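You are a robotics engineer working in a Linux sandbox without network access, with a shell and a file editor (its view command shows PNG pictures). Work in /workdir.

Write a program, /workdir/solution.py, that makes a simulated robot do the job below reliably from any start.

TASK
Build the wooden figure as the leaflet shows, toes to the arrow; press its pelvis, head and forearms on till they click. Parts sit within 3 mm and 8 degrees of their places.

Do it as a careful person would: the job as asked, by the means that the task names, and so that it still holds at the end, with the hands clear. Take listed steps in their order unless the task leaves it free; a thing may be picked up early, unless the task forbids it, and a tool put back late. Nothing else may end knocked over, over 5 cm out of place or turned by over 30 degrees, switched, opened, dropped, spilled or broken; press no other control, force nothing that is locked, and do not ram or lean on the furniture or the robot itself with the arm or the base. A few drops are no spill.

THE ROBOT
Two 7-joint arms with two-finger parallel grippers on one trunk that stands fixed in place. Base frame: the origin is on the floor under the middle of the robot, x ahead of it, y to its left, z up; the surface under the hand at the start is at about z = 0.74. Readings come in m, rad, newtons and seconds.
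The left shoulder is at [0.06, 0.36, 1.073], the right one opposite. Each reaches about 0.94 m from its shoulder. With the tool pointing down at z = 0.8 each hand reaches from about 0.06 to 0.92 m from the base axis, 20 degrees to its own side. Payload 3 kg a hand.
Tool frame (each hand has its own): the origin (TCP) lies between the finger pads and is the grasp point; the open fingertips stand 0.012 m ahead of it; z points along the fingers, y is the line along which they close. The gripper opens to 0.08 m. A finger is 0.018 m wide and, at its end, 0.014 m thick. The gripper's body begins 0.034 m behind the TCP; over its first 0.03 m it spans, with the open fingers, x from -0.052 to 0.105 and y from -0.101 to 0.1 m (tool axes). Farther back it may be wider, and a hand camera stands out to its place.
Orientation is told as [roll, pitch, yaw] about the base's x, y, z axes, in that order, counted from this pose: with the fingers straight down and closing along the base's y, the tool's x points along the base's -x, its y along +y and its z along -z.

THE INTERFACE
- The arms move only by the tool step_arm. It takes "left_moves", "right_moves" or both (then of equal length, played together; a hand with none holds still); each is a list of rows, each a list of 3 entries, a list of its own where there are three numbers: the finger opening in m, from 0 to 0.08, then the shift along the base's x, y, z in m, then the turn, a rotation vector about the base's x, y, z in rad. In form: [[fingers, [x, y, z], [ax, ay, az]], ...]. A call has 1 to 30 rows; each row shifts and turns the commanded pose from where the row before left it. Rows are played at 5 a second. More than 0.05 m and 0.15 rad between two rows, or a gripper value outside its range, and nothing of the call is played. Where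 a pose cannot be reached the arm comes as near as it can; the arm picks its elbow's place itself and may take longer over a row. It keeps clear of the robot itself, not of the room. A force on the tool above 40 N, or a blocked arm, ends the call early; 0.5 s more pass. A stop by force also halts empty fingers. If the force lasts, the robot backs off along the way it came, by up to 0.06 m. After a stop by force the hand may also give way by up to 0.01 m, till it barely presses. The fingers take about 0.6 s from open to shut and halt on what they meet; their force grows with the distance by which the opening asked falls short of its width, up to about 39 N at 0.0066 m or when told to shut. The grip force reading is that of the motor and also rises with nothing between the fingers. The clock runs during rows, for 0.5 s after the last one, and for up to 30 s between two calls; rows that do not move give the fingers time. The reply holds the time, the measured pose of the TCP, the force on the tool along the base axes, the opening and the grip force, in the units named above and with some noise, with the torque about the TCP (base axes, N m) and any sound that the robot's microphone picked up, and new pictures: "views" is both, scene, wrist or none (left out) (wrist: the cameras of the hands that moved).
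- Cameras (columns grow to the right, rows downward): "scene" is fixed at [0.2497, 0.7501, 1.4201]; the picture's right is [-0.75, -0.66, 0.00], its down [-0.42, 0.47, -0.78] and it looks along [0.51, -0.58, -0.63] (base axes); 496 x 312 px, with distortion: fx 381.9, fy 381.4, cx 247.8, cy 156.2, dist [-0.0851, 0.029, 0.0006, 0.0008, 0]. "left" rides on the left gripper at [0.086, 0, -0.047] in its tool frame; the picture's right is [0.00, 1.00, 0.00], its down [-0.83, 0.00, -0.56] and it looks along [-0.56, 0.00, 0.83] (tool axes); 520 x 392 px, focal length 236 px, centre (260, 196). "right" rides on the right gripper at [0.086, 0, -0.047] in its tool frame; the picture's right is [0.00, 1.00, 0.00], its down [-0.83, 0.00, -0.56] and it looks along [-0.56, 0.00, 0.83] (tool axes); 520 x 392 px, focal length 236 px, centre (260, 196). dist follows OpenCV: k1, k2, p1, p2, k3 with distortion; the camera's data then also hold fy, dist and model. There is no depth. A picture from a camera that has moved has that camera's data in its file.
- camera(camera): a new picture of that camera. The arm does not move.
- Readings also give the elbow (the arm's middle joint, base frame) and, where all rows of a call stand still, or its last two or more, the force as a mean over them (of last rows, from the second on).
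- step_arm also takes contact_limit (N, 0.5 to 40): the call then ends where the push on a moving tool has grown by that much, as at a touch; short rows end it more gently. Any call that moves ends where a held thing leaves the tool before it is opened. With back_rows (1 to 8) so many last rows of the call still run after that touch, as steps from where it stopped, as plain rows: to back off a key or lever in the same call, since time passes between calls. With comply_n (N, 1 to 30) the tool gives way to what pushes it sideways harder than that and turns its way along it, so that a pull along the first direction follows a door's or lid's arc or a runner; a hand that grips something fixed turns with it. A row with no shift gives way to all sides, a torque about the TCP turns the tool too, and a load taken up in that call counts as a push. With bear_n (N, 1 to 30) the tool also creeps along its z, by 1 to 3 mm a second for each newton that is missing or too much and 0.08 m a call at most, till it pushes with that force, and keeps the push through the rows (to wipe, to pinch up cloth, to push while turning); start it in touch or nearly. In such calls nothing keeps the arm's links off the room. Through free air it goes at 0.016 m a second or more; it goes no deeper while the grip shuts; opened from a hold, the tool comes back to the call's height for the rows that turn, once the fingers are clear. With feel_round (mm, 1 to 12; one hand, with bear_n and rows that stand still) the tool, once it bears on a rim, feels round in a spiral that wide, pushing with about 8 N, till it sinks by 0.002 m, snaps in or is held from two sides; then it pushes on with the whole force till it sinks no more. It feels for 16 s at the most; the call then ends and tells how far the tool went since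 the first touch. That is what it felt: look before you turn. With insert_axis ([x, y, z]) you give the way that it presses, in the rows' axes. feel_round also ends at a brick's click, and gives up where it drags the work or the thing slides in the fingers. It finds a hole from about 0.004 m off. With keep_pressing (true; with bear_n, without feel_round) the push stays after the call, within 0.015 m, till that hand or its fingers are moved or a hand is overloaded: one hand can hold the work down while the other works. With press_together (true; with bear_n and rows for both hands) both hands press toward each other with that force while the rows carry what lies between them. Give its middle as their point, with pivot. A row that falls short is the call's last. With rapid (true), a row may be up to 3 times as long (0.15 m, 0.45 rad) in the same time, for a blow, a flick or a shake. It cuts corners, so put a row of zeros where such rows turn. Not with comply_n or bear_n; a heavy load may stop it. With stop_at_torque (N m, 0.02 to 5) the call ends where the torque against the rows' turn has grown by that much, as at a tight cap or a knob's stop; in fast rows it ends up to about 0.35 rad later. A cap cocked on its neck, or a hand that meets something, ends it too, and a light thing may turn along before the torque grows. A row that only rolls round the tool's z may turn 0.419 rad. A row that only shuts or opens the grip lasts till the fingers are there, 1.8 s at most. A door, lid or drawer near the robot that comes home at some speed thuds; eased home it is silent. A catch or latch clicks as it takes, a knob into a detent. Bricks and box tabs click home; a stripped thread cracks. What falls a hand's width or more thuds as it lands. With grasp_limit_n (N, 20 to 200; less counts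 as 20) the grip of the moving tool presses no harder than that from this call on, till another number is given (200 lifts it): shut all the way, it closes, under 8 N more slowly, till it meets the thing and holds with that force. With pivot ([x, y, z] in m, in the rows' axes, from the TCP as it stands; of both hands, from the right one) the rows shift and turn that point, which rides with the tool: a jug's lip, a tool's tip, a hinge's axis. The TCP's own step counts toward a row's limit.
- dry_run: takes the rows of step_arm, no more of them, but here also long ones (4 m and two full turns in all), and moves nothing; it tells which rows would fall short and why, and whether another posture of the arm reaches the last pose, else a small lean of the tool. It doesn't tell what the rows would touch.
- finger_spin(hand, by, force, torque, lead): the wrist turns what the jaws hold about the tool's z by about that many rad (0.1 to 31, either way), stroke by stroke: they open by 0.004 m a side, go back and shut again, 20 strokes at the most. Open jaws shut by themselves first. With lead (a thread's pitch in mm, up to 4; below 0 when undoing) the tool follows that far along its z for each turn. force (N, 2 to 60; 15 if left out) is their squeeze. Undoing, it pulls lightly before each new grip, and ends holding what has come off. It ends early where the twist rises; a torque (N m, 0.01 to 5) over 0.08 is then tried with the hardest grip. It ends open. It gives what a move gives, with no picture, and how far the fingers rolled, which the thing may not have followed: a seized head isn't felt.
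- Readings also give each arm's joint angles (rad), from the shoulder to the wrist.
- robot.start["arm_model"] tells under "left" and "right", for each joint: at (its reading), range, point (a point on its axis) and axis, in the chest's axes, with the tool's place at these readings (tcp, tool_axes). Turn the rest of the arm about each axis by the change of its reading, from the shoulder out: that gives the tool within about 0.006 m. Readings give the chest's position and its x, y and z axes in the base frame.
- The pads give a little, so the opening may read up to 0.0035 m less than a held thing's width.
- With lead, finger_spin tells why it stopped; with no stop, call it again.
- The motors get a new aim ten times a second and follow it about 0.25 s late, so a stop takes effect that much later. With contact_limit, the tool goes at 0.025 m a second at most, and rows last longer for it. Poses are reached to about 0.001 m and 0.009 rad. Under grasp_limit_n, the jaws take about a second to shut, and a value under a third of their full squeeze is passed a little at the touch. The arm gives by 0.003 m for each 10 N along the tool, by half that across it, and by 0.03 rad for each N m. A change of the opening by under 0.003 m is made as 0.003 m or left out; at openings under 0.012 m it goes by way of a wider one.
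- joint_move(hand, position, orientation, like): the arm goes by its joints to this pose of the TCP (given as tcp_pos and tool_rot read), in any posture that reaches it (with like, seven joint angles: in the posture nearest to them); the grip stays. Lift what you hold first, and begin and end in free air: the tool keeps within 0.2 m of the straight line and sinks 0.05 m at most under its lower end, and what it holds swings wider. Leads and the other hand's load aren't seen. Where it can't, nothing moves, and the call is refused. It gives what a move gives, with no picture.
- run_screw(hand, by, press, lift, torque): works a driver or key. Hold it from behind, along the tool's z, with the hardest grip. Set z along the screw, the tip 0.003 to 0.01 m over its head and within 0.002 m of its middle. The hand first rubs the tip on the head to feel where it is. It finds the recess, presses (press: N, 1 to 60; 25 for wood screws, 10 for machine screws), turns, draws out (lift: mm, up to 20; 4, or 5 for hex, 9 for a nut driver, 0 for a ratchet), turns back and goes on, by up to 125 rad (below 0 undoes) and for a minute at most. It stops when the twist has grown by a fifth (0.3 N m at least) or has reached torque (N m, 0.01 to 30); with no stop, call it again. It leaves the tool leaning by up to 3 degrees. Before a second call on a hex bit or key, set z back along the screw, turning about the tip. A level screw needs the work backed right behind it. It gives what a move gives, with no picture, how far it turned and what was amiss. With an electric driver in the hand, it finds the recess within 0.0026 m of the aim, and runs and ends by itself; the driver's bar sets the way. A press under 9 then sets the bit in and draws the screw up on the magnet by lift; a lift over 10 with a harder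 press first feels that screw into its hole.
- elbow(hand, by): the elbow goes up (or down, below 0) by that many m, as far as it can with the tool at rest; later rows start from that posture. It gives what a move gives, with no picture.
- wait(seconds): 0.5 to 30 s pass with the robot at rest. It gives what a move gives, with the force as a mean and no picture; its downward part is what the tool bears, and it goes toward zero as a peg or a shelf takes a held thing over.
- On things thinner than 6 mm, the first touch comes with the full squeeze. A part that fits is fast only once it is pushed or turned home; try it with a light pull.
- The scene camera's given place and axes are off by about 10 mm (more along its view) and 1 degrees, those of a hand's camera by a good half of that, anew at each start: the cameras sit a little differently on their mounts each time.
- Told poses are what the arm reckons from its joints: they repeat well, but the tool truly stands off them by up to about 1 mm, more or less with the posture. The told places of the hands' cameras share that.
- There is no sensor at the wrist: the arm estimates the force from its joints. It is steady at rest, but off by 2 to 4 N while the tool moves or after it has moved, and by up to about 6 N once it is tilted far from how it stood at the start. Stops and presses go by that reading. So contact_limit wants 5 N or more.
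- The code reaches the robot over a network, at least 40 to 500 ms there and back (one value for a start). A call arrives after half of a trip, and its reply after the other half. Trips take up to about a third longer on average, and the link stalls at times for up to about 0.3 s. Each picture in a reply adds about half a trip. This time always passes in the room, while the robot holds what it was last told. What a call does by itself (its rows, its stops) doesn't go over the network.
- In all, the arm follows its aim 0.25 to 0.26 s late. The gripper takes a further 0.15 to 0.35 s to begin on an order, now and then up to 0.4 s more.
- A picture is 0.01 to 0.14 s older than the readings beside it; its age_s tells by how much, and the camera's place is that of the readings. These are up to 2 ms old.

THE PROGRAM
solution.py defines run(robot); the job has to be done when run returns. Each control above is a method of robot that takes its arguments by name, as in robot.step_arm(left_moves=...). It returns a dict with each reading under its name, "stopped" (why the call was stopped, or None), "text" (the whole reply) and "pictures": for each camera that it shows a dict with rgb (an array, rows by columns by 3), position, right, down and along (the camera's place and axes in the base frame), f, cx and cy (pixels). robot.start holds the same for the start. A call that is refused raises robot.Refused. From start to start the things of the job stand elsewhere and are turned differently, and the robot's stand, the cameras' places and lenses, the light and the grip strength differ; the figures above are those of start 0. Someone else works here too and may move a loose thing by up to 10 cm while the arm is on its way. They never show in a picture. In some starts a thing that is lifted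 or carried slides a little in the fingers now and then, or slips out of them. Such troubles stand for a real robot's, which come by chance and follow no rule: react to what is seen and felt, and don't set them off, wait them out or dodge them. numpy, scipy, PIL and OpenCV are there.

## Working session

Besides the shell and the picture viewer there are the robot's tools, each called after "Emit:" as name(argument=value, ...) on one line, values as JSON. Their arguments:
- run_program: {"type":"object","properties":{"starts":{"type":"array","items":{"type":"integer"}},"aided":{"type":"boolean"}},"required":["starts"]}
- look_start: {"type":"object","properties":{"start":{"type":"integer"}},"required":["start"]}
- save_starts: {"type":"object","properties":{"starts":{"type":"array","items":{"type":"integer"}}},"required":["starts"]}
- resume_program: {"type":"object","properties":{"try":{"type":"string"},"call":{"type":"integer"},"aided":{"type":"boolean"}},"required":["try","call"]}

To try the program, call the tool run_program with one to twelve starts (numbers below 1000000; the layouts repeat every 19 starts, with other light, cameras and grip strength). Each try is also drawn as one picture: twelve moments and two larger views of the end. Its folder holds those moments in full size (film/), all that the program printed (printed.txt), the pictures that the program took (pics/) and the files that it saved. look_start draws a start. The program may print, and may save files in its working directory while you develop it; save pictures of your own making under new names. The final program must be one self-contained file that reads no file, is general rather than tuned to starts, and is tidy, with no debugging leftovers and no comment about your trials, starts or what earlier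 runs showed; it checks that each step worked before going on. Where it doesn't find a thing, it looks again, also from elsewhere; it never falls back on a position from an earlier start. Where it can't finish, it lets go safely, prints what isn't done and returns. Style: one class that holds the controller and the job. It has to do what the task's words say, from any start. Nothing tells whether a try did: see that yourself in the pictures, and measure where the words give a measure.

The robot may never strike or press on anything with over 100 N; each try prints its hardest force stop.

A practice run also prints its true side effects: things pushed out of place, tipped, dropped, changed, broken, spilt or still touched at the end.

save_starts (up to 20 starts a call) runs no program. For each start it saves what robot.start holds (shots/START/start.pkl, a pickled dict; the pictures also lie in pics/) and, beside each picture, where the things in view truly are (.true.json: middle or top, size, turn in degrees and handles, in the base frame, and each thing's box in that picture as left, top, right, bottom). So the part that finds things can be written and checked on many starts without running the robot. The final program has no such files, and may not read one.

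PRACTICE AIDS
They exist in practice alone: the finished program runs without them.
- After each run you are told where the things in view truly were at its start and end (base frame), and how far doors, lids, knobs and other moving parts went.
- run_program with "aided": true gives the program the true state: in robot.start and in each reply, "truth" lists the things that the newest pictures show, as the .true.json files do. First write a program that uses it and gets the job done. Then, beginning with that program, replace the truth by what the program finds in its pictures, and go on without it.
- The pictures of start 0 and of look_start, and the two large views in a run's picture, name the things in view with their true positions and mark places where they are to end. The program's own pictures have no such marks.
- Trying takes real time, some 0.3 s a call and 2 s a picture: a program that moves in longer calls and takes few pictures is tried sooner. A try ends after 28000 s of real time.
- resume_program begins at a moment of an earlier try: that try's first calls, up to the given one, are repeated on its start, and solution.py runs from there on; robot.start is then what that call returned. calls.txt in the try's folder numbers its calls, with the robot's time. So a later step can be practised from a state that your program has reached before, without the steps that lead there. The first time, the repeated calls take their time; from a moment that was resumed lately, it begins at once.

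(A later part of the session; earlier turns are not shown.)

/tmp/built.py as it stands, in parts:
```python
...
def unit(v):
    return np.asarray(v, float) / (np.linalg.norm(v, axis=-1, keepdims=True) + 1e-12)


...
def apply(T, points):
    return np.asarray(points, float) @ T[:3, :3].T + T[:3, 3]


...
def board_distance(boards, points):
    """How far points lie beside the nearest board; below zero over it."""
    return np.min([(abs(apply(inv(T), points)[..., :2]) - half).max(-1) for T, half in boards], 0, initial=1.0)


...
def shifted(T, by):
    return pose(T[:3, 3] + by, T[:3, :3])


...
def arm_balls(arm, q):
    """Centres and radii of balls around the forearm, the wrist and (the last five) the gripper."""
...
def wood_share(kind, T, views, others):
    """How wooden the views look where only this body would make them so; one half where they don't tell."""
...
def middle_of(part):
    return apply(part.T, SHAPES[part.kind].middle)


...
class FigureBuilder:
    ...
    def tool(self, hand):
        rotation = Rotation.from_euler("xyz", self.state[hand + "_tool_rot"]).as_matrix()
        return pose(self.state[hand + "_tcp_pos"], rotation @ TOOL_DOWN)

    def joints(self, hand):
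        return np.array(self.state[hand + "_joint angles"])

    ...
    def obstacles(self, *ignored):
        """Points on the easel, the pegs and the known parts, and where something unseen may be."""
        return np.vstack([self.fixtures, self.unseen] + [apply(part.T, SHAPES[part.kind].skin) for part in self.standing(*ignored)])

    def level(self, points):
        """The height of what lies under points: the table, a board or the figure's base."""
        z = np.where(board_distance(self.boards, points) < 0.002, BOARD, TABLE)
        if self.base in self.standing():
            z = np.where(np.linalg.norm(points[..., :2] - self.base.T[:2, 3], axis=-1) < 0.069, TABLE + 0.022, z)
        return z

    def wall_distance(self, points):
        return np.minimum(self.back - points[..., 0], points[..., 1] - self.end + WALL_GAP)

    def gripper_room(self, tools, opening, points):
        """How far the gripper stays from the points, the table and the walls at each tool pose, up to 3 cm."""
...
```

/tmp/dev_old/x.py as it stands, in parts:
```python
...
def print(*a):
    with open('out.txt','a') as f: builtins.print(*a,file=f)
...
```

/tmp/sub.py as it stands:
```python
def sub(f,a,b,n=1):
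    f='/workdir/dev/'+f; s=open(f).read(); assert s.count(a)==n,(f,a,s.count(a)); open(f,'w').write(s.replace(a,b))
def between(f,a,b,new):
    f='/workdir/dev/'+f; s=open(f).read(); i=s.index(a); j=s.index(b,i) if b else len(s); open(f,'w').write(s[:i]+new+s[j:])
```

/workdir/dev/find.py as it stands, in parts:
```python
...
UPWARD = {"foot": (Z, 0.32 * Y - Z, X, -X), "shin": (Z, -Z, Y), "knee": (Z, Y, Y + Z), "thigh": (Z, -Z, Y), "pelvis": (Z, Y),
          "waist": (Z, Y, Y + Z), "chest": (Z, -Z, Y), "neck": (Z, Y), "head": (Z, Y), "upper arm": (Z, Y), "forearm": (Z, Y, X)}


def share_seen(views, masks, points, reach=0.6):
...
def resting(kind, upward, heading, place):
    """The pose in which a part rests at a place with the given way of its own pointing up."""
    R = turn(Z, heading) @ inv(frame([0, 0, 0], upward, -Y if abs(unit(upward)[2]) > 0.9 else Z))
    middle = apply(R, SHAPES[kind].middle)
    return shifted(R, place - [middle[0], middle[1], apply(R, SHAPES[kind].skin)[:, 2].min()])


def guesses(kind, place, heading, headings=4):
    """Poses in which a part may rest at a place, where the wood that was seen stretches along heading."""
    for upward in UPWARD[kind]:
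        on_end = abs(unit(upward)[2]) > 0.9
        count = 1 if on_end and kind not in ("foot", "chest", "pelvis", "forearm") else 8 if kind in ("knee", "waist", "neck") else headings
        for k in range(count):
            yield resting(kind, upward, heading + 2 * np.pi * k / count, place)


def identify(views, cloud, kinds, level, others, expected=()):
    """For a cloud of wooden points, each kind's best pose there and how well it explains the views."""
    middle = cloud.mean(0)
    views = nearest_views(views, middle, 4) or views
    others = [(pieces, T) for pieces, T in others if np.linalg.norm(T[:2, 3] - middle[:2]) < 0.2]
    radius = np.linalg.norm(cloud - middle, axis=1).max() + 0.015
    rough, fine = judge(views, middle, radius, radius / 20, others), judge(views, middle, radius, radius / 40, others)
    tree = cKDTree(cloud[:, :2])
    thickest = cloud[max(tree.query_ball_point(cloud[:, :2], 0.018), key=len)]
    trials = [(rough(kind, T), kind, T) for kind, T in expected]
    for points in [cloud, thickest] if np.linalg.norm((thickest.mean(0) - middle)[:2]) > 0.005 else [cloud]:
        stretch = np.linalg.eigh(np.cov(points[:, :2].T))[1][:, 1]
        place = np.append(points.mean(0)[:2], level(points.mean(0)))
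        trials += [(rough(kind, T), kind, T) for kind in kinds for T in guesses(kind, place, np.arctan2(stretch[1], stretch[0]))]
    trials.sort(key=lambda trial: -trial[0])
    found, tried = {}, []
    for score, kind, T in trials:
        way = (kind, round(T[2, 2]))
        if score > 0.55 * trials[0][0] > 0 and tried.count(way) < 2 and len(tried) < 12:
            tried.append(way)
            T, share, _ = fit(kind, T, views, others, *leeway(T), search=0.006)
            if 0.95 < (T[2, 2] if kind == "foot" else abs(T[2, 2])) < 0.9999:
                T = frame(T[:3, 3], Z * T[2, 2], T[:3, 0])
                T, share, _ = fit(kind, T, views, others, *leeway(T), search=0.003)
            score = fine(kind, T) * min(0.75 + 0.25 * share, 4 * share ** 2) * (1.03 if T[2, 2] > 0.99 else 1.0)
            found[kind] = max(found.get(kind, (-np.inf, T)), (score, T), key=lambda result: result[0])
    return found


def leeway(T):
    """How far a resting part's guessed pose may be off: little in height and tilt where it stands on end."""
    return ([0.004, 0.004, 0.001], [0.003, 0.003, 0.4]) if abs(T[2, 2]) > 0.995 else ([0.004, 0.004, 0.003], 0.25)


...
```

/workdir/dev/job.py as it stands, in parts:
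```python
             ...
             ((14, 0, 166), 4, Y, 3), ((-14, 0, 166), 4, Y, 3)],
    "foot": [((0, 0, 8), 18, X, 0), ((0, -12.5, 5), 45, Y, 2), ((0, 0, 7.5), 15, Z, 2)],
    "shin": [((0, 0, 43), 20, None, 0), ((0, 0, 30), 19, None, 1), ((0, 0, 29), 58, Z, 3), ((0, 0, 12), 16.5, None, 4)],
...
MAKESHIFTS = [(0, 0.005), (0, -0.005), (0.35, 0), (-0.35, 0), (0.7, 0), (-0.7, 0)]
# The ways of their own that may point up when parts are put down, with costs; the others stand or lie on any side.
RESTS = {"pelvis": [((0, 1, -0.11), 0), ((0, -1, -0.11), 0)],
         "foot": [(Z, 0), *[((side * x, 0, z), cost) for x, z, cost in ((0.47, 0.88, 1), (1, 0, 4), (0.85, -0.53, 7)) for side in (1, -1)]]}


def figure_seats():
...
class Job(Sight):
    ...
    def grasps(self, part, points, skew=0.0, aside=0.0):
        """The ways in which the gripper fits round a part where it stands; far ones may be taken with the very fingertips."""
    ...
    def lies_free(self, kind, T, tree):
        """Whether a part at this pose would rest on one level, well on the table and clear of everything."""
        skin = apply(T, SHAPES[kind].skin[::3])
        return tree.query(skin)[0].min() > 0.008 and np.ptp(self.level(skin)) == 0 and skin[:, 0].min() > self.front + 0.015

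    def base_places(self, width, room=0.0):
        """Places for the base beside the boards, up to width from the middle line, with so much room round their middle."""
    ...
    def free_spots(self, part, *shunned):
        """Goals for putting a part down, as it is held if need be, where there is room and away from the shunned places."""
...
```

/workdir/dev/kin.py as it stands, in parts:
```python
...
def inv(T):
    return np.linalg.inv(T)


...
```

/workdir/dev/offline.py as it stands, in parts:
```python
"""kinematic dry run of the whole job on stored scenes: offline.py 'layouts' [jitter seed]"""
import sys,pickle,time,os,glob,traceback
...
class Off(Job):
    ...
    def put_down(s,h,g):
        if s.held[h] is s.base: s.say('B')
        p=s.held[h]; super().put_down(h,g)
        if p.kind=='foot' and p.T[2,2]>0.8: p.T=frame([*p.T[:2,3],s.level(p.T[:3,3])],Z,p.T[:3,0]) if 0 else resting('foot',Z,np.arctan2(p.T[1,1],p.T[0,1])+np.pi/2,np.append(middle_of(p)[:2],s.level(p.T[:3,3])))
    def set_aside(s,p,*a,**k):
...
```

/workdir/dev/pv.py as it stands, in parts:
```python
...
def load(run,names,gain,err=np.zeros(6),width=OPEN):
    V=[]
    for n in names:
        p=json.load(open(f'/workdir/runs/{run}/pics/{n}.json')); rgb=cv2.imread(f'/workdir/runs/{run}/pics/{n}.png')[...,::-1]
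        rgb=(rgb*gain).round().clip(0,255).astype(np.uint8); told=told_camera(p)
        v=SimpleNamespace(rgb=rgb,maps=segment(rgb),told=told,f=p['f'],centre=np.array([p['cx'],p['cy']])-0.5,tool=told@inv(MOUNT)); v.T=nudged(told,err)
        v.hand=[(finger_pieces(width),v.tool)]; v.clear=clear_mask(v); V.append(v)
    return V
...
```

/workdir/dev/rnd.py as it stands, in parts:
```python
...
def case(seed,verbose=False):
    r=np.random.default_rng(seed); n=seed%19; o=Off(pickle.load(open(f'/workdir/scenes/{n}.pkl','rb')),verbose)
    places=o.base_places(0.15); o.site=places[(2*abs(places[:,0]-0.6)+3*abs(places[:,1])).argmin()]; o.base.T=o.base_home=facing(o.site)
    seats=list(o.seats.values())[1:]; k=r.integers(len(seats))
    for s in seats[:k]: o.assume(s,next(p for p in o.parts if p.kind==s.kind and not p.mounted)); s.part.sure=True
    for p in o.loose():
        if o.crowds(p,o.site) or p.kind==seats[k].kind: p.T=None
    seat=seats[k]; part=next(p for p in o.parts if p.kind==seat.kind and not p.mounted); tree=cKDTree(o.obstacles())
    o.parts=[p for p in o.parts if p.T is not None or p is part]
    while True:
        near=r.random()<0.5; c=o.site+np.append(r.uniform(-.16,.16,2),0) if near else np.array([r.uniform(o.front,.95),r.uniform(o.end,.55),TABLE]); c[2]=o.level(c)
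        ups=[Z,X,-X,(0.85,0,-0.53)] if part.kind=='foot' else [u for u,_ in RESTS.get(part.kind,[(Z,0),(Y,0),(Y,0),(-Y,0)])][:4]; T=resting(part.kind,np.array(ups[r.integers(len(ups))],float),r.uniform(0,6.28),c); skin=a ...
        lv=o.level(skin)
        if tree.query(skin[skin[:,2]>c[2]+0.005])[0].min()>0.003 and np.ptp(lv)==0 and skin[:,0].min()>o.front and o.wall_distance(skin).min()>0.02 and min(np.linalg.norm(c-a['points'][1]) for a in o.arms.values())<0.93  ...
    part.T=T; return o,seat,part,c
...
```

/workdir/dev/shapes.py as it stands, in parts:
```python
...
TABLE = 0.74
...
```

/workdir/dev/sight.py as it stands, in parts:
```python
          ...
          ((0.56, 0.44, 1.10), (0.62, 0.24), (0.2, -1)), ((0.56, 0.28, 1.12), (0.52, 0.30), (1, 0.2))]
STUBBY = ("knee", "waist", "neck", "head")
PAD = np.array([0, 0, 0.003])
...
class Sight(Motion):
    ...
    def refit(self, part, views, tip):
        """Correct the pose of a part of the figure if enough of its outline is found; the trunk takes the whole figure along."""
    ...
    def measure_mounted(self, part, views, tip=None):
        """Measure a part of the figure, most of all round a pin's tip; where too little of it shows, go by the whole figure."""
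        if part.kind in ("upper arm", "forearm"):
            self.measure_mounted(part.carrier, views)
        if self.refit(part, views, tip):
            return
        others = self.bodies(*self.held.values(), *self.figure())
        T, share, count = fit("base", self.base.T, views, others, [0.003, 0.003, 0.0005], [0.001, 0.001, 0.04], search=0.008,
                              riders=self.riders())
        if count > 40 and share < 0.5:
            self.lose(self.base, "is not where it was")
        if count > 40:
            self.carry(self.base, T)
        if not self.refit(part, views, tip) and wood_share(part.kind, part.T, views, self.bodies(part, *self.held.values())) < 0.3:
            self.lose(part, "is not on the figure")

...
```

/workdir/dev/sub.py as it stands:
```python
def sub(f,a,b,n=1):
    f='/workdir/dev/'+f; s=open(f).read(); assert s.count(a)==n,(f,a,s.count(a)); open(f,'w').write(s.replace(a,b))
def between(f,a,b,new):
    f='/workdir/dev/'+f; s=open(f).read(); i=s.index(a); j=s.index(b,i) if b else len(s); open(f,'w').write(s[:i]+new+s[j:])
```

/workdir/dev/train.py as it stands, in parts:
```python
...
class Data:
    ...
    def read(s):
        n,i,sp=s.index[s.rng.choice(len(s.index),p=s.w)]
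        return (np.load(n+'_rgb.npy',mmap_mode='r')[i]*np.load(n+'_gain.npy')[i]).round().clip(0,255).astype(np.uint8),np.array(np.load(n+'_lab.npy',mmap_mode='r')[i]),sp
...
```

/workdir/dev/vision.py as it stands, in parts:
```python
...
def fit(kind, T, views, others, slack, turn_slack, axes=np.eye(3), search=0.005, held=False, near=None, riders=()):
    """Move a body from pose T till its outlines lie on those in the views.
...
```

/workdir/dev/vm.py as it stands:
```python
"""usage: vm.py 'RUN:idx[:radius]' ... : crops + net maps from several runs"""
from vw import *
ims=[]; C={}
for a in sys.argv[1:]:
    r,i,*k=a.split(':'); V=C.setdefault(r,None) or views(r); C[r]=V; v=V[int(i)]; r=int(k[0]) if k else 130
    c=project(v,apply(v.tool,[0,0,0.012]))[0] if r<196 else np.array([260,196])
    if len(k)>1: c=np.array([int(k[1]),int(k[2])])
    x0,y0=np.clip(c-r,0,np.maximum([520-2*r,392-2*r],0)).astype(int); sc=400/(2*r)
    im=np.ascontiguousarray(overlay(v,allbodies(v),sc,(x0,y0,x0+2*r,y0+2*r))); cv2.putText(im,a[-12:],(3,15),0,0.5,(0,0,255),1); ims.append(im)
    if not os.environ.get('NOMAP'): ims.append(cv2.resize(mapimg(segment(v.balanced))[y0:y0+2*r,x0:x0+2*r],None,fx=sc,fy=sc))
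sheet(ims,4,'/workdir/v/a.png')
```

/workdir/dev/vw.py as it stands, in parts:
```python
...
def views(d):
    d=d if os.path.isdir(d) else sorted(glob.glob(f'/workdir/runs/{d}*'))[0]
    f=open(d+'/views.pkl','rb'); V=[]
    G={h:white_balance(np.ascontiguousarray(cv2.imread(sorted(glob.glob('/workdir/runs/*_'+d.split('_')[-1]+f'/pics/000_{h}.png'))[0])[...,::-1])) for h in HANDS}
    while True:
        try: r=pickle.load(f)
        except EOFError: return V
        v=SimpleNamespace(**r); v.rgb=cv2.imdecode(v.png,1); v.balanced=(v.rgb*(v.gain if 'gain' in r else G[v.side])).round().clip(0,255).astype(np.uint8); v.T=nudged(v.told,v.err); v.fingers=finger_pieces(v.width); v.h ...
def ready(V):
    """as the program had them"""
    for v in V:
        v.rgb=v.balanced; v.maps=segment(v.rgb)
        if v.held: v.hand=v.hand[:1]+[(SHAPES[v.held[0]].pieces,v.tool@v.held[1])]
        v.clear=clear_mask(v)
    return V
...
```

```bash
cd /workdir/dev; export OPENBLAS_NUM_THREADS=1; grep -B14 -A8 "c493 " ../runs/042_start97/out.txt | cut -c1-200; python3 - <<'E'
import pickle
from job import *
np.set_printoptions(precision=3,suppress=True,linewidth=200)
def J(run):
    f=open(f'/workdir/runs/{run}/joints.pkl','rb'); L=[]
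    while True:
        try: L.append(pickle.load(f))
        except EOFError: return L
L=J('042_start95'); st=pickle.load(open('/workdir/runs/042_start95/state2.pkl','rb')); print(st['end'],st['back'])
for r in L[41:48]:
    c,rad,_=arm_balls(st['arms']['right'],r['q']['right'][None]); d=c[0,:,1]-rad-st['end']; k=d.argmin()
    print(r['n'],r['control'],r['q']['right'],k,d[k].round(3),c[0,k],[l[6:] for l in r['text'].split('\n') if l.startswith(('right_contact','right_torque'))])
E
```

```text
   v189 sits upper arm True d[-0.8 -1.2  1.7] sh0.94/69 w0.93 err[0.7 1.3 1. ] tilt50/52 yaw-90/167
== step 22 put the right upper arm on c467 t987.1 real660
c467 grip upper arm left at[464.5  95.  740.7] tilt0 w17+16 cost0.4
   v191 see upper arm d[ 0.6 -0.3 -1.1] sh0.98/151 err[ 1.1 -0.4  0.3] tilt0/0 yaw-115/158
   v192 grip upper arm d[-0.1 -0.8  0.1] a[-0.3 -0.2  0. ] sh0.94/58 err[ 0.3 -0.5 -0.4] tilt0/1 yaw-115/158
   v194 carrier chest d[ 0.4  0.4 -0.8] a[ 0.1 -0.1 -0.3] sh1.00/93 err[0.6 0.  0.1] tilt0/0 yaw90/90
   v195 carrier chest d[ 0.1 -0.1 -0.2] a[ 0.  -0.1  0.1] sh0.98/84 err[ 0.6 -0.1 -0. ] tilt0/0 yaw90/90
   v195 c481 over seat [ 0.4 -0.2 22.3] pin18 F[-0.3 -0.2 -0.5]
   v196 c483 over seat [ 0.4  0.3 10.6] pin18 F[-0.6  0.9  0.5]
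   v196 c483 over seat [ 0.4  0.3 10.6] pin18 F[-0.6  0.9  0.5]
   v197 sits upper arm True d[ 0.2  0.1 -0.2] sh0.96/56 w0.95 err[0.4 0.3 1. ] tilt50/52 yaw90/-137
== step 23 put the left forearm on c486 t1030.9 real698
c486 grip forearm right at[ 430.3 -262.1  748.8] tilt38 w8+16 cost0.6
   v199 see forearm d[-0.  -0.4  0.6] sh0.95/86 
   c493 step_arm lim=None row 1 :  passed its limit at 40 N (the readings are from after the sto [] r F[-0.5 -1.2  3.9] p[ 430.4 -261.7  804.9]
   v200 grip forearm d[-0.   0.6 -1.1] a[ 0.1 -0.6  0.1] sh1.00/18 
   v201 grip forearm d[-0.4 -0.1  0.7] a[ 0.1 -2.6  0.1] sh0.27/37 
   v202 carrier chest d[-0.5 -0.9  0.7] a[-0.1 -0.   1. ] sh0.96/52 err[ 0.1 -0.9  0.6] tilt0/0 yaw91/90
   v202 carrier upper arm d[-1.1 -0.8  0.8] a[ 0.  -0.   1.2] sh0.80/45 err[ 0.1 -1.4  1.6] tilt50/52 yaw-89/170
   v203 grip forearm d[ 0.8 -0.3 -0.8] a[-0.2 -2.3 -0.1] sh1.00/15 
   v203 carrier chest d[ 0.3 -1.1  0.1] a[ 0.  -0.1  1.2] sh0.94/81 err[ 0.4 -2.1  0.7] tilt0/0 yaw92/90
   v203 carrier upper arm d[-2.7 -0.6  0.2] a[ 0.1 -0.   3.6] sh0.78/50 err[-1.1 -1.9  1.8] tilt50/52 yaw-85/170
   v203 c499 over seat [ 0.6 -0.4 13.6] pin10 F[ 0.  -2.  -0.6]
-0.5239999999999997 1.2200000000000009
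42 joint_move [ 0.663  0.363 -0.017  2.114  0.007  0.663  1.414] 9 0.156 [ 0.246 -0.293  1.339] ['contact_force: [-1.6, 0.4, -1.4]', 'torque: [0.04, -0.32, -0.06]']
43 joint_move [ 0.     0.859 -0.136  1.529  0.147  0.768  1.367] 9 0.018 [ 0.347 -0.431  1.224] ['contact_force: [-3.1, 18.9, 0.3]', 'torque: [0.07, -0.28, -0.05]']
44 step_arm [ 0.002  0.86  -0.138  1.529  0.145  0.766  1.368] 9 0.019 [ 0.347 -0.43   1.223] ['contact_force: [-3.0, 18.5, 1.8]', 'torque: [-0.06, -0.23, -0.11]']
45 step_arm [ 0.005  0.859 -0.141  1.532  0.143  0.759  1.37 ] 9 0.019 [ 0.347 -0.43   1.224] ['contact_force: [0.8, 2.8, -0.9]', 'torque: [0.18, -0.04, 0.17]']
46 step_arm [ 0.01   0.862 -0.147  1.529  0.138  0.763  1.377] 9 0.02 [ 0.348 -0.429  1.223] ['contact_force: [-1.7, 5.0, -0.5]', 'torque: [0.01, -0.38, 0.14]']
47 step_arm [ 0.002  0.859 -0.14   1.527  0.145  0.773  1.363] 9 0.019 [ 0.347 -0.43   1.224] ['contact_force: [-3.7, 19.2, 1.1]', 'torque: [0.06, -0.52, -0.14]']
48 joint_move [ 0.07   0.412 -0.056  2.161  0.105  0.49   1.55 ] 9 0.038 [ 0.263 -0.411  1.331] ['contact_force: [-1.0, -2.5, -1.0]', 'torque: [0.31, -0.3, -0.06]']
```

```bash
cd /workdir/dev; export OPENBLAS_NUM_THREADS=1; python3 - <<'E'
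from sub import *
sub('job.py','''        """Whether a part at this pose would rest on one level, well on the table and clear of everything."""
        skin = apply(T, SHAPES[kind].skin[::3])
        return tree.query(skin)[0].min() > 0.008 and np.ptp(self.level(skin)) == 0 and skin[:, 0].min() > self.front + 0.015
''','''        """Whether a part at this pose would rest on one level, well on the table and clear of everything."""
        skin = apply(T, SHAPES[kind].skin[::3])
        return (tree.query(skin)[0].min() > 0.008 and np.ptp(self.level(skin)) == 0
                and skin[:, 0].min() > self.front + 0.015 and self.wall_distance(skin).min() > 0.04)
''')
E
sed -n '/^def wood_share/,/^def fit/p' vision.py; sed -n '/== step 19/,/== step 20/p' ../runs/042_start93/out.txt | cut -c1-170 | head -14; python3 vm.py 042_start97:153:196 042_start97:154:196 042_start97:177:196 042_start97:178:196
```

```text
def wood_share(kind, T, views, others):
    """How wooden the views look where only this body would make them so; one half where they don't tell."""
    beliefs = [np.full(12, 0.5)]
    for view in views:
        pixels = project(view, apply(T, SHAPES[kind].skin))[0].clip(0, 2 * view.centre)
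        pixels = block(*[np.arange(low, high + 1, 2.0) for low, high in zip(pixels.min(0), pixels.max(0))], [0])[:, :2]
        before, _, behind = cast(view, pixels, view.hand + others)
        after, _, depth = cast(view, pixels, [(SHAPES[kind].pieces, T)])
        telling = (after == WOOD) & (before != WOOD) & (depth < behind) & in_picture(view, pixels)
        columns, rows = pixels[telling].round().astype(int).T
        beliefs.append((view.maps[WOOD, rows, columns] + GLARE * view.maps[PRINT, rows, columns]) / 255)
    return np.concatenate(beliefs).mean()


def fit(kind, T, views, others, slack, turn_slack, axes=np.eye(3), search=0.005, held=False, near=None, riders=()):
== step 19 put the head on c379 t821.3 real556
c379 grip head right at[ 846.3 -143.6  752.9] tilt0 w29+16 cost1.0
   v151 see head d[ 1.1 -1.  -2.2] sh0.77/145 err[-1.2 -2.   0.4] tilt94/92 yaw-32/147
!! STUCK the head lies otherwise than it seemed @ grip
c383 grip head right at[ 845.5 -143.1  754.7] tilt38 w29+16 cost1.2
   v153 see head d[0.5 1.7 1.2] sh0.75/150 err[-0.7 -0.2  1.6] tilt95/92 yaw-30/147
   v154 grip head d[0. 0. 0.] a[-0.  0. -0.] sh0.65/37 err[-0.7  0.1  1.6] tilt95/92 yaw-30/147
   v155 grip head d[0. 0. 0.] a[-0.  0. -0.] sh0.66/35 err[-1.1 -0.5  0.7] tilt95/92 yaw-30/147
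!! STUCK the head doesn't sit in the fingers as it should @ check_grip
   v156 grip head d[0. 0. 0.] a[-0.  0. -0.] sh0.67/33 err[-0.3  0.2  1.3] tilt90/97 yaw45/-145
   v157 grip head d[0. 0. 0.] a[-0.  0. -0.] sh0.61/38 err[-0.4  0.1  1.6] tilt90/97 yaw45/-144
   put head at[ 516.8 -151.6  758.6] z-0.06 sh0.63/90
c401 grip head right at[ 516.8 -151.6  758.6] tilt0 w29+16 cost0.4
   v160 see head d[ 0.2 -0.2 -3.1] sh1.00/209 err[-0.1 -0.6  1.2] tilt92/92 yaw-136/-138
```

View /workdir/v/a.png

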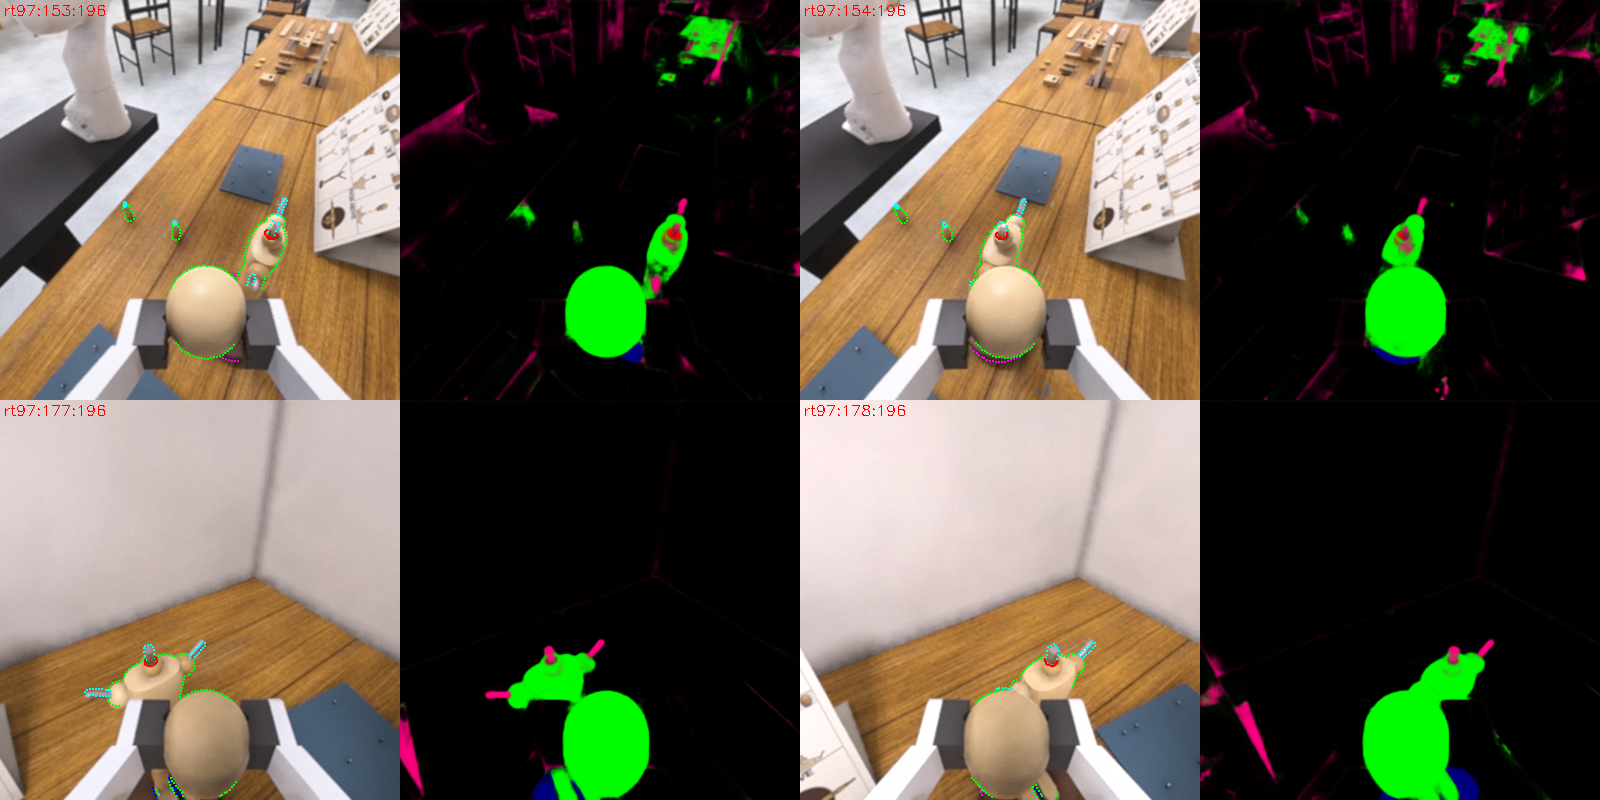

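```bash
cd /workdir/dev; export OPENBLAS_NUM_THREADS=1; cp find.py /tmp/find_old.py; python3 - <<'E'
from sub import *
sub('find.py','''    for points in [cloud, thickest] if np.linalg.norm((thickest.mean(0) - middle)[:2]) > 0.005 else [cloud]:''','''    for points in [thickest, cloud] if np.linalg.norm((thickest.mean(0) - middle)[:2]) > 0.005 else [cloud]:''')
sub('find.py','''        way = (kind, round(T[2, 2]))
        if score > 0.55 * trials[0][0] > 0 and tried.count(way) < 2 and len(tried) < 12:''','''        lengthwise = T[:2, 1 if kind == "foot" else 2] @ stretch
        way = (kind, round(T[2, 2]), round(abs(lengthwise) if kind in REVERSIBLE else lengthwise))
        if score > 0.55 * trials[0][0] > 0 and tried.count(way) < 2 and len(tried) < 16:''')
sub('find.py','count = 1 if on_end and kind not in ("foot", "chest", "pelvis", "forearm") else 8 if kind in ("knee", "waist", "neck") else headings','count = 1 if on_end and kind not in ("foot", "chest", "pelvis", "forearm") else 8 if kind in REVERSIBLE else 4')
sub('find.py','def guesses(kind, place, heading, headings=4):','def guesses(kind, place, heading):')
sub('find.py','''"forearm": (Z, Y, X)}
''','''"forearm": (Z, Y, X)}
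REVERSIBLE = ("knee", "waist", "neck")
''')
sub('sight.py','STUBBY = ("knee", "waist", "neck", "head")','STUBBY = (*REVERSIBLE, "head")')
sub('sight.py','''        if part.kind in ("upper arm", "forearm"):
            self.measure_mounted(part.carrier, views)
''','''        limb = part.kind in ("upper arm", "forearm")
        if limb:
            self.measure_mounted(part.carrier, views)
''')
sub('sight.py','if not self.refit(part, views, tip) and wood_share(','if not self.refit(part, views, tip) and limb and wood_share(')
E
grep -n "guesses(" *.py | grep -v "^find.py" | head -3
cat > rc.py <<'E'
"""rc.py 'RUNGLOB' [old]: redo all close-up recognitions of logged aided runs and compare with the truth"""
import sys,re,glob,time,importlib.util
from vw import *
import find,harness
from job import *
if len(sys.argv)>2:
    sp=importlib.util.spec_from_file_location('f',sys.argv[2]); find=importlib.util.module_from_spec(sp); sp.loader.exec_module(find)
n=0;t0=time.time()
for run in sorted(glob.glob('/workdir/runs/'+sys.argv[1])):
    V=views(run)
    for i,kind in re.findall(r'v(\d+) see ([a-z ]+) d',open(run+'/out.txt').read()):
        i=int(i); vs=ready(V[i-1:i+1]); v=vs[1]; ts=[t for t in v.truth or [] if harness.NAMES.get(t['name'])==kind]
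        c=[T for k,T in v.bodies if k==kind]
        if not c or not ts: continue
        T0=min(c,key=lambda T:np.linalg.norm(apply(T,SHAPES[kind].middle)-apply(v.tool,[0,0,0.06]))); t=min(ts,key=lambda t:np.linalg.norm(t['centre']-apply(T0,SHAPES[kind].middle)))
        others=[(SHAPES[k].pieces,T) for k,T in v.bodies if T is not T0]; kinds={k for (k,T),m in zip(v.bodies,v.mounted) if not m and 0.55<SHAPES[k].volume/SHAPES[kind].volume<1.8}
        level=lambda p:np.where(board_distance(v.boards,p)<0.002,BOARD,TABLE)
        f=find.identify(vs,apply(T0,SHAPES[kind].skin),kinds,level,others,[(kind,T0)]); best=max(f,key=lambda k:f[k][0]*(1.03 if k==kind else 1))
        T,sh,_=fit(best,f[best][1],vs,others,*leeway(f[best][1]),search=0.002); n+=1
        tilt=np.degrees(np.arccos(T[2,2].clip(-1,1)))
        if best!=kind or sh<0.86 or abs(tilt-t['tilt'])>8 and kind not in('knee','waist','neck'): print(run[-11:],i,kind,best,f'sh{sh:.2f} tilt{tilt:.0f}/{t["tilt"]} yaw{np.degrees(np.arctan2(T[1,0],T[0,0])):.0f}/{t["yaw"]:.0f}',flush=True)
print(n,time.time()-t0)
E
(python3 rc.py '042*' > /tmp/n.txt 2>&1 &  python3 rc.py '042*' /tmp/find_old.py > /tmp/o.txt 2>&1; wait); cat /tmp/n.txt; echo; cat /tmp/o.txt
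```

```text
Traceback (most recent call last):
  File "/workdir/dev/rc.py", line 21, in <module>
    if best!=kind or sh<0.86 or abs(tilt-t['tilt'])>8 and kind not in('knee','waist','neck'): print(run[-11:],i,kind,best,f'sh{sh:.2f} tilt{tilt:.0f}/{t["tilt"]} yaw{np.degrees(np.arctan2(T[1,0],T[0,0])):.0f}/{t["yaw"]:.0f}',flush=True)
                                                                                              ~~~~~^^^^^^^^^^^^^^^^^^^^^^^^^^^^^^^^^^^^^^^^^^^^^^^^^^^^^^^^^^^^^^^^^^^^^^^^^^^^^^^^^^^^^^^^^^^^^^^^^^^^^^^^^^^^^^^^^^^^^^^^^^^^^^^^^^^^^^^^^
TypeError: job_print() got an unexpected keyword argument 'flush'

Traceback (most recent call last):
  File "/workdir/dev/rc.py", line 21, in <module>
    if best!=kind or sh<0.86 or abs(tilt-t['tilt'])>8 and kind not in('knee','waist','neck'): print(run[-11:],i,kind,best,f'sh{sh:.2f} tilt{tilt:.0f}/{t["tilt"]} yaw{np.degrees(np.arctan2(T[1,0],T[0,0])):.0f}/{t["yaw"]:.0f}',flush=True)
                                                                                              ~~~~~^^^^^^^^^^^^^^^^^^^^^^^^^^^^^^^^^^^^^^^^^^^^^^^^^^^^^^^^^^^^^^^^^^^^^^^^^^^^^^^^^^^^^^^^^^^^^^^^^^^^^^^^^^^^^^^^^^^^^^^^^^^^^^^^^^^^^^^^^
TypeError: job_print() got an unexpected keyword argument 'flush'
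```

```bash
cd /workdir/dev; export OPENBLAS_NUM_THREADS=1; sed -i 's/^from job import \*$/from job import *\nfrom builtins import print/' rc.py; (python3 rc.py '042*' > /tmp/n.txt 2>&1 &  python3 rc.py '042*' /tmp/find_old.py > /tmp/o.txt 2>&1; wait); cat /tmp/n.txt | cut -c1-150; echo; cat /tmp/o.txt | cut -c1-150
```

```text
042_start92 201 chest chest sh0.84 tilt0/0 yaw-49/-49
111 55.99018931388855

042_start92 201 chest chest sh0.84 tilt0/0 yaw-49/-49
042_start93 151 head head sh0.77 tilt94/92 yaw-32/147
042_start93 153 head head sh0.75 tilt95/92 yaw-30/147
111 52.58383846282959
```

```bash
cd /workdir/dev; export OPENBLAS_NUM_THREADS=1; python3 - <<'E'
from sub import *
sub('rnd.py',"k=r.integers(len(seats))\n","k=r.integers(len(seats))\n    if os.environ.get('FLIP'): k=k%2\n")
sub('rnd.py',"ups=[Z,X,-X,(0.85,0,-0.53)] if","ups=([Z,X,-X]*(not os.environ.get('FLIP'))+[unit(0.32*Y-Z)]) if")
E
sed -i 's/(\[Z,X,-X\]\*(not os.environ.get(.FLIP.))+/([Z,X,-X]*(not os.environ.get("FLIP"))+/' rnd.py; (FLIP=1 timeout 500 python3 rnd.py 0 8 > /tmp/n.txt 2>&1 & FLIP=1 timeout 500 python3 rnd.py 8 16 > /tmp/o.txt 2>&1; wait); cat /tmp/n.txt /tmp/o.txt | cut -c1-170
```

```text
0 FAIL foot at [0.77 0.26] rel [0.17 0.26] lev8 up-1.0 fix29 wall439 10s + foot; + foot; + foot; + foot; !! no foot can be taken
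1 FAIL foot at [0.56 0.49] rel [-0.04  0.49] lev0 up-1.0 fix250 wall656 13s + foot; + foot; + foot; + foot; !! no foot can be taken
2 FAIL foot at [ 0.7  -0.13] rel [ 0.1  -0.13] lev0 up-1.0 fix102 wall323 13s + foot; + foot; + foot; + foot; !! no foot can be taken
3 FAIL foot at [0.69 0.03] rel [0.1  0.03] lev0 up-1.0 fix84 wall328 14s + foot; + foot; + foot; + foot; !! no foot can be taken
4 FAIL foot at [ 0.7 -0.1] rel [ 0.1 -0.1] lev0 up-1.0 fix116 wall507 10s + foot; + foot; + foot; + foot; !! no foot can be taken
5 FAIL foot at [ 0.73 -0.29] rel [ 0.12 -0.29] lev8 up-1.0 fix20 wall355 11s NO foot; NO foot; + foot; + foot; + foot; + foot; !! no foot can be taken
6 FAIL foot at [ 0.72 -0.02] rel [ 0.11 -0.02] lev0 up-1.0 fix107 wall504 6s + foot; + foot; + foot; + foot; !! no foot can be taken
7 FAIL foot at [ 0.85 -0.32] rel [ 0.24 -0.32] lev0 up-1.0 fix49 wall273 1s NO foot; NO foot; NO foot; NO foot; NO foot; NO foot; NO foot; NO foot; !! no foot can be take
8 FAIL foot at [0.64 0.3 ] rel [0.04 0.3 ] lev0 up-1.0 fix53 wall579 12s + foot; + foot; + foot; + foot; !! no foot can be taken
9 FAIL foot at [0.82 0.07] rel [0.22 0.07] lev0 up-1.0 fix52 wall402 12s + foot; + foot; + foot; + foot; !! no foot can be taken
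10 FAIL foot at [ 0.71 -0.11] rel [ 0.11 -0.11] lev0 up-1.0 fix115 wall480 12s + foot; + foot; + foot; + foot; !! no foot can be taken
11 FAIL foot at [ 0.53 -0.43] rel [-0.08 -0.43] lev0 up-1.0 fix138 wall166 14s + foot; + foot; + foot; + foot; !! no foot can be taken
12 FAIL foot at [ 0.58 -0.37] rel [-0.02 -0.37] lev0 up-1.0 fix63 wall221 15s NO foot; + forearm; + foot; + foot; + foot; !! no foot can be taken
13 FAIL foot at [ 0.84 -0.35] rel [ 0.23 -0.35] lev0 up-1.0 fix220 wall235 13s + foot; + foot; + foot; + foot; !! no foot can be taken
14 FAIL foot at [0.67 0.09] rel [0.06 0.12] lev8 up-1.0 fix34 wall443 11s + foot; + foot; + foot; + foot; !! no foot can be taken
15 FAIL foot at [ 0.65 -0.62] rel [ 0.05 -0.62] lev0 up-1.0 fix164 wall75 12s NO foot; NO foot; NO foot; NO foot; + foot; + foot; + foot; + foot; !! no foot can be taken
```

```bash
cd /workdir/dev; export OPENBLAS_NUM_THREADS=1; python3 - <<'E'
from sub import *
sub('offline.py',"        if p.kind=='foot' and p.T[2,2]>0.8:","        if s.verbose: print('   put with up',p.T[2,:3])\n        if p.kind=='foot' and p.T[2,2]>0.8:")
E
FLIP=1 python3 rnd.py 2 4 -v | cut -c1-150
```

```text
0 grip foot right [ 0.7  -0.13  0.76] w0.018 tilt15 cost14.0
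   put with up [ 0.    0.3  -0.95]
+ foot
16 grip foot right [ 0.49 -0.15  0.76] w0.018 tilt0 cost13.8
   put with up [ 0.    0.3  -0.95]
+ foot
30 grip foot right [ 0.49 -0.15  0.76] w0.018 tilt0 cost13.8
   put with up [ 0.    0.3  -0.95]
+ foot
44 grip foot right [ 0.49 -0.15  0.76] w0.018 tilt0 cost13.8
   put with up [ 0.    0.3  -0.95]
+ foot
!! no foot can be taken
2 FAIL foot at [ 0.7  -0.13] rel [ 0.1  -0.13] lev0 up-1.0 fix102 wall323 11s + foot; + foot; + foot; + foot; !! no foot can be taken
0 grip foot left [0.69 0.02 0.76] w0.018 tilt27 cost14.4
   put with up [ 0.    0.3  -0.95]
+ foot
16 grip foot left [0.55 0.18 0.76] w0.018 tilt0 cost13.6
   put with up [ 0.    0.3  -0.95]
+ foot
30 grip foot left [0.55 0.18 0.76] w0.018 tilt0 cost13.5
   put with up [ 0.    0.3  -0.95]
+ foot
44 grip foot left [0.55 0.18 0.76] w0.018 tilt0 cost13.5
   put with up [ 0.    0.3  -0.95]
+ foot
!! no foot can be taken
3 FAIL foot at [0.69 0.03] rel [0.1  0.03] lev0 up-1.0 fix84 wall328 13s + foot; + foot; + foot; + foot; !! no foot can be taken
```

```bash
cd /workdir/dev; export OPENBLAS_NUM_THREADS=1; python3 - <<'E'
from sub import *
sub('job.py','''# The ways of their own that may point up when parts are put down, with costs; the others stand or lie on any side.
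RESTS = {"pelvis": [((0, 1, -0.11), 0), ((0, -1, -0.11), 0)],
         "foot": [(Z, 0), *[((side * x, 0, z), cost) for x, z, cost in ((0.47, 0.88, 1), (1, 0, 4), (0.85, -0.53, 7)) for side in (1, -1)]]}''','''# The ways of their own that may point up when parts are put down, with costs; the others stand or lie on any side.
# A foot may be let go aslant, so that it tips onto its sole or its side.
RESTS = {"pelvis": [((0, 1, -0.11), 0), ((0, -1, -0.11), 0)],
         "foot": [(Z, 0), ((0, 0.9, 0.43), 3),
                  *[((side * x, 0, z), cost) for x, z, cost in ((0.47, 0.88, 1), (1, 0, 4)) for side in (1, -1)]]}''')
sub('offline.py',"p.kind=='foot' and p.T[2,2]>0.8","p.kind=='foot' and p.T[2,2]>0.4")
E
(FLIP=1 timeout 500 python3 rnd.py 0 8 > /tmp/n.txt 2>&1 & FLIP=1 timeout 500 python3 rnd.py 8 16 > /tmp/o.txt 2>&1; wait); cat /tmp/n.txt /tmp/o.txt | cut -c1-170
```

```text
0 ok foot at [0.77 0.26] rel [0.17 0.26] lev8 up-1.0 fix29 wall439 2s + foot
1 FAIL foot at [0.56 0.49] rel [-0.04  0.49] lev0 up-1.0 fix250 wall656 10s + foot; + foot; + foot; + foot; !! no foot can be taken
2 FAIL foot at [ 0.7  -0.13] rel [ 0.1  -0.13] lev0 up-1.0 fix102 wall323 10s + foot; + foot; + foot; + foot; !! no foot can be taken
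3 FAIL foot at [0.69 0.03] rel [0.1  0.03] lev0 up-1.0 fix84 wall328 12s + foot; + foot; + foot; + foot; !! no foot can be taken
4 FAIL foot at [ 0.7 -0.1] rel [ 0.1 -0.1] lev0 up-1.0 fix116 wall507 8s + foot; + foot; + foot; + foot; !! no foot can be taken
5 FAIL foot at [ 0.73 -0.29] rel [ 0.12 -0.29] lev8 up-1.0 fix20 wall355 9s NO foot; NO foot; + foot; + foot; + foot; + foot; !! no foot can be taken
6 FAIL foot at [ 0.72 -0.02] rel [ 0.11 -0.02] lev0 up-1.0 fix107 wall504 5s + foot; + foot; + foot; + foot; !! no foot can be taken
7 FAIL foot at [ 0.85 -0.32] rel [ 0.24 -0.32] lev0 up-1.0 fix49 wall273 1s NO foot; NO foot; NO foot; NO foot; NO foot; NO foot; NO foot; NO foot; !! no foot can be take
8 FAIL foot at [0.64 0.3 ] rel [0.04 0.3 ] lev0 up-1.0 fix53 wall579 9s + foot; + foot; + foot; + foot; !! no foot can be taken
9 FAIL foot at [0.82 0.07] rel [0.22 0.07] lev0 up-1.0 fix52 wall402 9s + foot; + foot; + foot; + foot; !! no foot can be taken
10 FAIL foot at [ 0.71 -0.11] rel [ 0.11 -0.11] lev0 up-1.0 fix115 wall480 9s + foot; + foot; + foot; + foot; !! no foot can be taken
11 FAIL foot at [ 0.53 -0.43] rel [-0.08 -0.43] lev0 up-1.0 fix138 wall166 12s + foot; + foot; + foot; + foot; !! no foot can be taken
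12 FAIL foot at [ 0.58 -0.37] rel [-0.02 -0.37] lev0 up-1.0 fix63 wall221 13s NO foot; + forearm; + foot; + foot; + foot; !! no foot can be taken
13 FAIL foot at [ 0.84 -0.35] rel [ 0.23 -0.35] lev0 up-1.0 fix220 wall235 11s + foot; + foot; + foot; + foot; !! no foot can be taken
14 FAIL foot at [0.67 0.09] rel [0.06 0.12] lev8 up-1.0 fix34 wall443 9s + foot; + foot; + foot; + foot; !! no foot can be taken
15 FAIL foot at [ 0.65 -0.62] rel [ 0.05 -0.62] lev0 up-1.0 fix164 wall75 10s NO foot; NO foot; NO foot; NO foot; + foot; + foot; + foot; + foot; !! no foot can be taken
```

```bash
cd /workdir/dev; export OPENBLAS_NUM_THREADS=1; sed -n '/^def gripper_boxes/,/^def box_d/p' shapes.py; cat > /tmp/a.py <<'E'
import os,sys; os.environ['FLIP']='1'; sys.path.insert(0,'/workdir/dev')
from rnd import *
from builtins import print
o,seat,part,c=case(4); pts=o.obstacles(part); tree=cKDTree(pts); G=o.grasps(part,pts)
goals=o.free_spots(part); print(len(goals),{tuple(np.round(g.T[2,:3],2)) .__repr__().replace('np.float64','') for g in goals})
for g in G:
    row=[]
    for ang in (10,15,20,25,30):
        T=resting('foot',np.array([0,np.cos(np.radians(ang)),np.sin(np.radians(ang))]),0,np.array([0.5,-0.2,TABLE])); f=shifted(T@inv(g.grip),0.012*Z)
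        row.append(f'{np.degrees(np.arccos(-f[2,2])):.0f}:{1000*o.gripper_room([f],0.026,np.zeros((0,3)))[0]:.0f}')
    print(f'w{g.width} tilt{np.degrees(np.arccos(-g.tool[2,2])):.0f} camup{g.tool[2,0]:.2f} cost{g.cost:.1f}',row)
E
python3 /tmp/a.py
```

```text
def gripper_boxes(opening):
    """Boxes (low and high corner, tool frame) around the gripper; the first four are the fingers."""
    w = opening * 500
    fingers = [[(-9, w, -10), (9, w + 15, 12)], [(-11, w + 2, -34), (11, w + 27, -10)]]
    fingers += [[(a[0], -b[1], a[2]), (b[0], -a[1], b[2])] for a, b in fingers]
    body = [[(-21, -102, -100), (21, 102, -34)], [(-53, -17, -100), (0, 17, -44)], [(0, -9, -105), (90, 9, -55)],
            [(64, -16, -70), (107, 16, -33)], [(-48, -48, -200), (48, 48, -95)], [(-25, -102, -145), (25, 102, -95)]]
    return np.array(fingers + body) / 1000


def box_distance(boxes, points):
106 {'((0.0), (0.3), (-0.95))', '((0.0), (0.0), (1.0))', '((-0.47), (0.0), (0.88))', '((0.47), (0.0), (0.88))', '((1.0), (0.0), (0.0))', '((-1.0), (0.0), (0.0))', '((0.0), (0.9), (0.43))'}
w0.018 tilt0 camup0.00 cost0.4 ['82:-51', '87:-55', '92:-60', '97:-67', '102:-72']
w0.018 tilt15 camup0.26 cost0.7 ['67:-35', '72:-42', '77:-48', '82:-53', '87:-59']
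w0.018 tilt15 camup-0.26 cost0.7 ['97:-64', '102:-69', '107:-74', '112:-77', '117:-87']
w0.018 tilt0 camup0.00 cost0.4 ['82:4', '87:-1', '92:-8', '97:-25', '102:-42']
w0.018 tilt15 camup0.26 cost0.7 ['97:-22', '102:-39', '107:-56', '112:-72', '117:-87']
w0.018 tilt27 camup0.45 cost1.0 ['109:-61', '114:-76', '119:-90', '124:-104', '129:-117']
w0.018 tilt38 camup0.62 cost1.2 ['120:-92', '125:-105', '130:-117', '135:-128', '140:-138']
w0.018 tilt49 camup0.75 cost1.3 ['131:-117', '136:-128', '141:-137', '146:-145', '151:-152']
```

```bash
cd /workdir/dev; export OPENBLAS_NUM_THREADS=1; python3 - <<'E'
from sub import *
sub('job.py','''         "foot": [(Z, 0), ((0, 0.9, 0.43), 3),
                  *[((side * x, 0, z), cost) for x, z, cost in ((0.47, 0.88, 1), (1, 0, 4)) for side in (1, -1)]]}''','''         "foot": [(Z, 0), *[((side * x, y, z), cost) for side in (1, -1)
                            for x, y, z, cost in ((0.47, 0, 0.88, 1), (1, 0, 0, 4), (0.92, 0.12, -0.37, 3))]]}''')
sub('job.py','''((0, -12.5, 5), 45, Y, 2), ((0, 0, 7.5), 15, Z, 2)],''','''((0, -12.5, 5), 45, Y, 2), ((0, 0, 7.5), 15, Z, 2), ((0, -12.4, 7.4), 47, unit(Y + 0.32 * Z), 3)],''')
sub('offline.py',"        if p.kind=='foot' and p.T[2,2]>0.4","        if p.kind=='foot' and -0.5<p.T[2,2]<-0.2: p.T=resting('foot',X*np.sign(p.T[2,0]),np.arctan2(p.T[1,1],p.T[0,1]),np.append(middle_of(p)[:2],s.level(p.T[:3,3])))\n        if p.kind=='foot' and p.T[2,2]>0.4")
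E
(FLIP=1 timeout 500 python3 rnd.py 0 8 > /tmp/n.txt 2>&1 & FLIP=1 timeout 500 python3 rnd.py 8 16 > /tmp/o.txt 2>&1; wait); cat /tmp/n.txt /tmp/o.txt | cut -c1-170; FLIP=1 python3 rnd.py 2 4 -v | cut -c1-150
```

```text
0 ok foot at [0.77 0.26] rel [0.17 0.26] lev8 up-1.0 fix29 wall439 22s + foot; + foot; + foot
1 ok foot at [0.56 0.49] rel [-0.04  0.49] lev0 up-1.0 fix250 wall656 19s + foot; + foot
2 ok foot at [ 0.7  -0.13] rel [ 0.1  -0.13] lev0 up-1.0 fix102 wall323 18s + foot; + foot; + foot
3 ok foot at [0.69 0.03] rel [0.1  0.03] lev0 up-1.0 fix84 wall328 10s + foot; + foot
4 ok foot at [ 0.7 -0.1] rel [ 0.1 -0.1] lev0 up-1.0 fix116 wall507 16s + foot; + foot
5 FAIL foot at [ 0.73 -0.29] rel [ 0.12 -0.29] lev8 up-1.0 fix20 wall355 27s NO foot; + pelvis; + foot; + foot; + foot; !! no foot can be taken
6 ok foot at [ 0.72 -0.02] rel [ 0.11 -0.02] lev0 up-1.0 fix107 wall504 17s + foot; + foot; + foot
7 ok foot at [ 0.85 -0.32] rel [ 0.24 -0.32] lev0 up-1.0 fix49 wall273 11s + foot; + foot
8 ok foot at [0.64 0.3 ] rel [0.04 0.3 ] lev0 up-1.0 fix53 wall579 8s + foot; + foot
9 ok foot at [0.82 0.07] rel [0.22 0.07] lev0 up-1.0 fix52 wall402 9s + foot; + foot
10 ok foot at [ 0.71 -0.11] rel [ 0.11 -0.11] lev0 up-1.0 fix115 wall480 24s + foot; + foot; + foot
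11 ok foot at [ 0.53 -0.43] rel [-0.08 -0.43] lev0 up-1.0 fix138 wall166 5s + foot
12 ok foot at [ 0.58 -0.37] rel [-0.02 -0.37] lev0 up-1.0 fix63 wall221 3s + foot
13 ok foot at [ 0.84 -0.35] rel [ 0.23 -0.35] lev0 up-1.0 fix220 wall235 20s + foot; + foot
14 ok foot at [0.67 0.09] rel [0.06 0.12] lev8 up-1.0 fix34 wall443 22s + foot; + foot
15 ok foot at [ 0.65 -0.62] rel [ 0.05 -0.62] lev0 up-1.0 fix164 wall75 3s + foot
0 grip foot right [ 0.7  -0.13  0.76] w0.018 tilt15 cost14.0
   put with up [ 0.    0.3  -0.95]
+ foot
16 grip foot right [ 0.49 -0.15  0.76] w0.047 tilt15 cost8.3
   put with up [-0.92  0.12 -0.37]
+ foot
33 grip foot right [ 0.5  -0.14  0.76] w0.015 tilt0 cost7.4
   put with up [-0.92  0.12 -0.37]
+ foot
50 grip foot left [ 0.48 -0.16  0.76] w0.045 tilt27 cost4.5
2 ok foot at [ 0.7  -0.13] rel [ 0.1  -0.13] lev0 up-1.0 fix102 wall323 19s + foot; + foot; + foot
0 grip foot left [0.69 0.02 0.76] w0.018 tilt27 cost14.4
   put with up [ 0.    0.3  -0.95]
+ foot
16 grip foot right [0.55 0.18 0.76] w0.047 tilt15 cost8.6
   put with up [ 0.92  0.12 -0.37]
+ foot
35 grip foot right [ 0.55 -0.19  0.76] w0.045 tilt15 cost2.8
3 ok foot at [0.69 0.03] rel [0.1  0.03] lev0 up-1.0 fix84 wall328 10s + foot; + foot
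```

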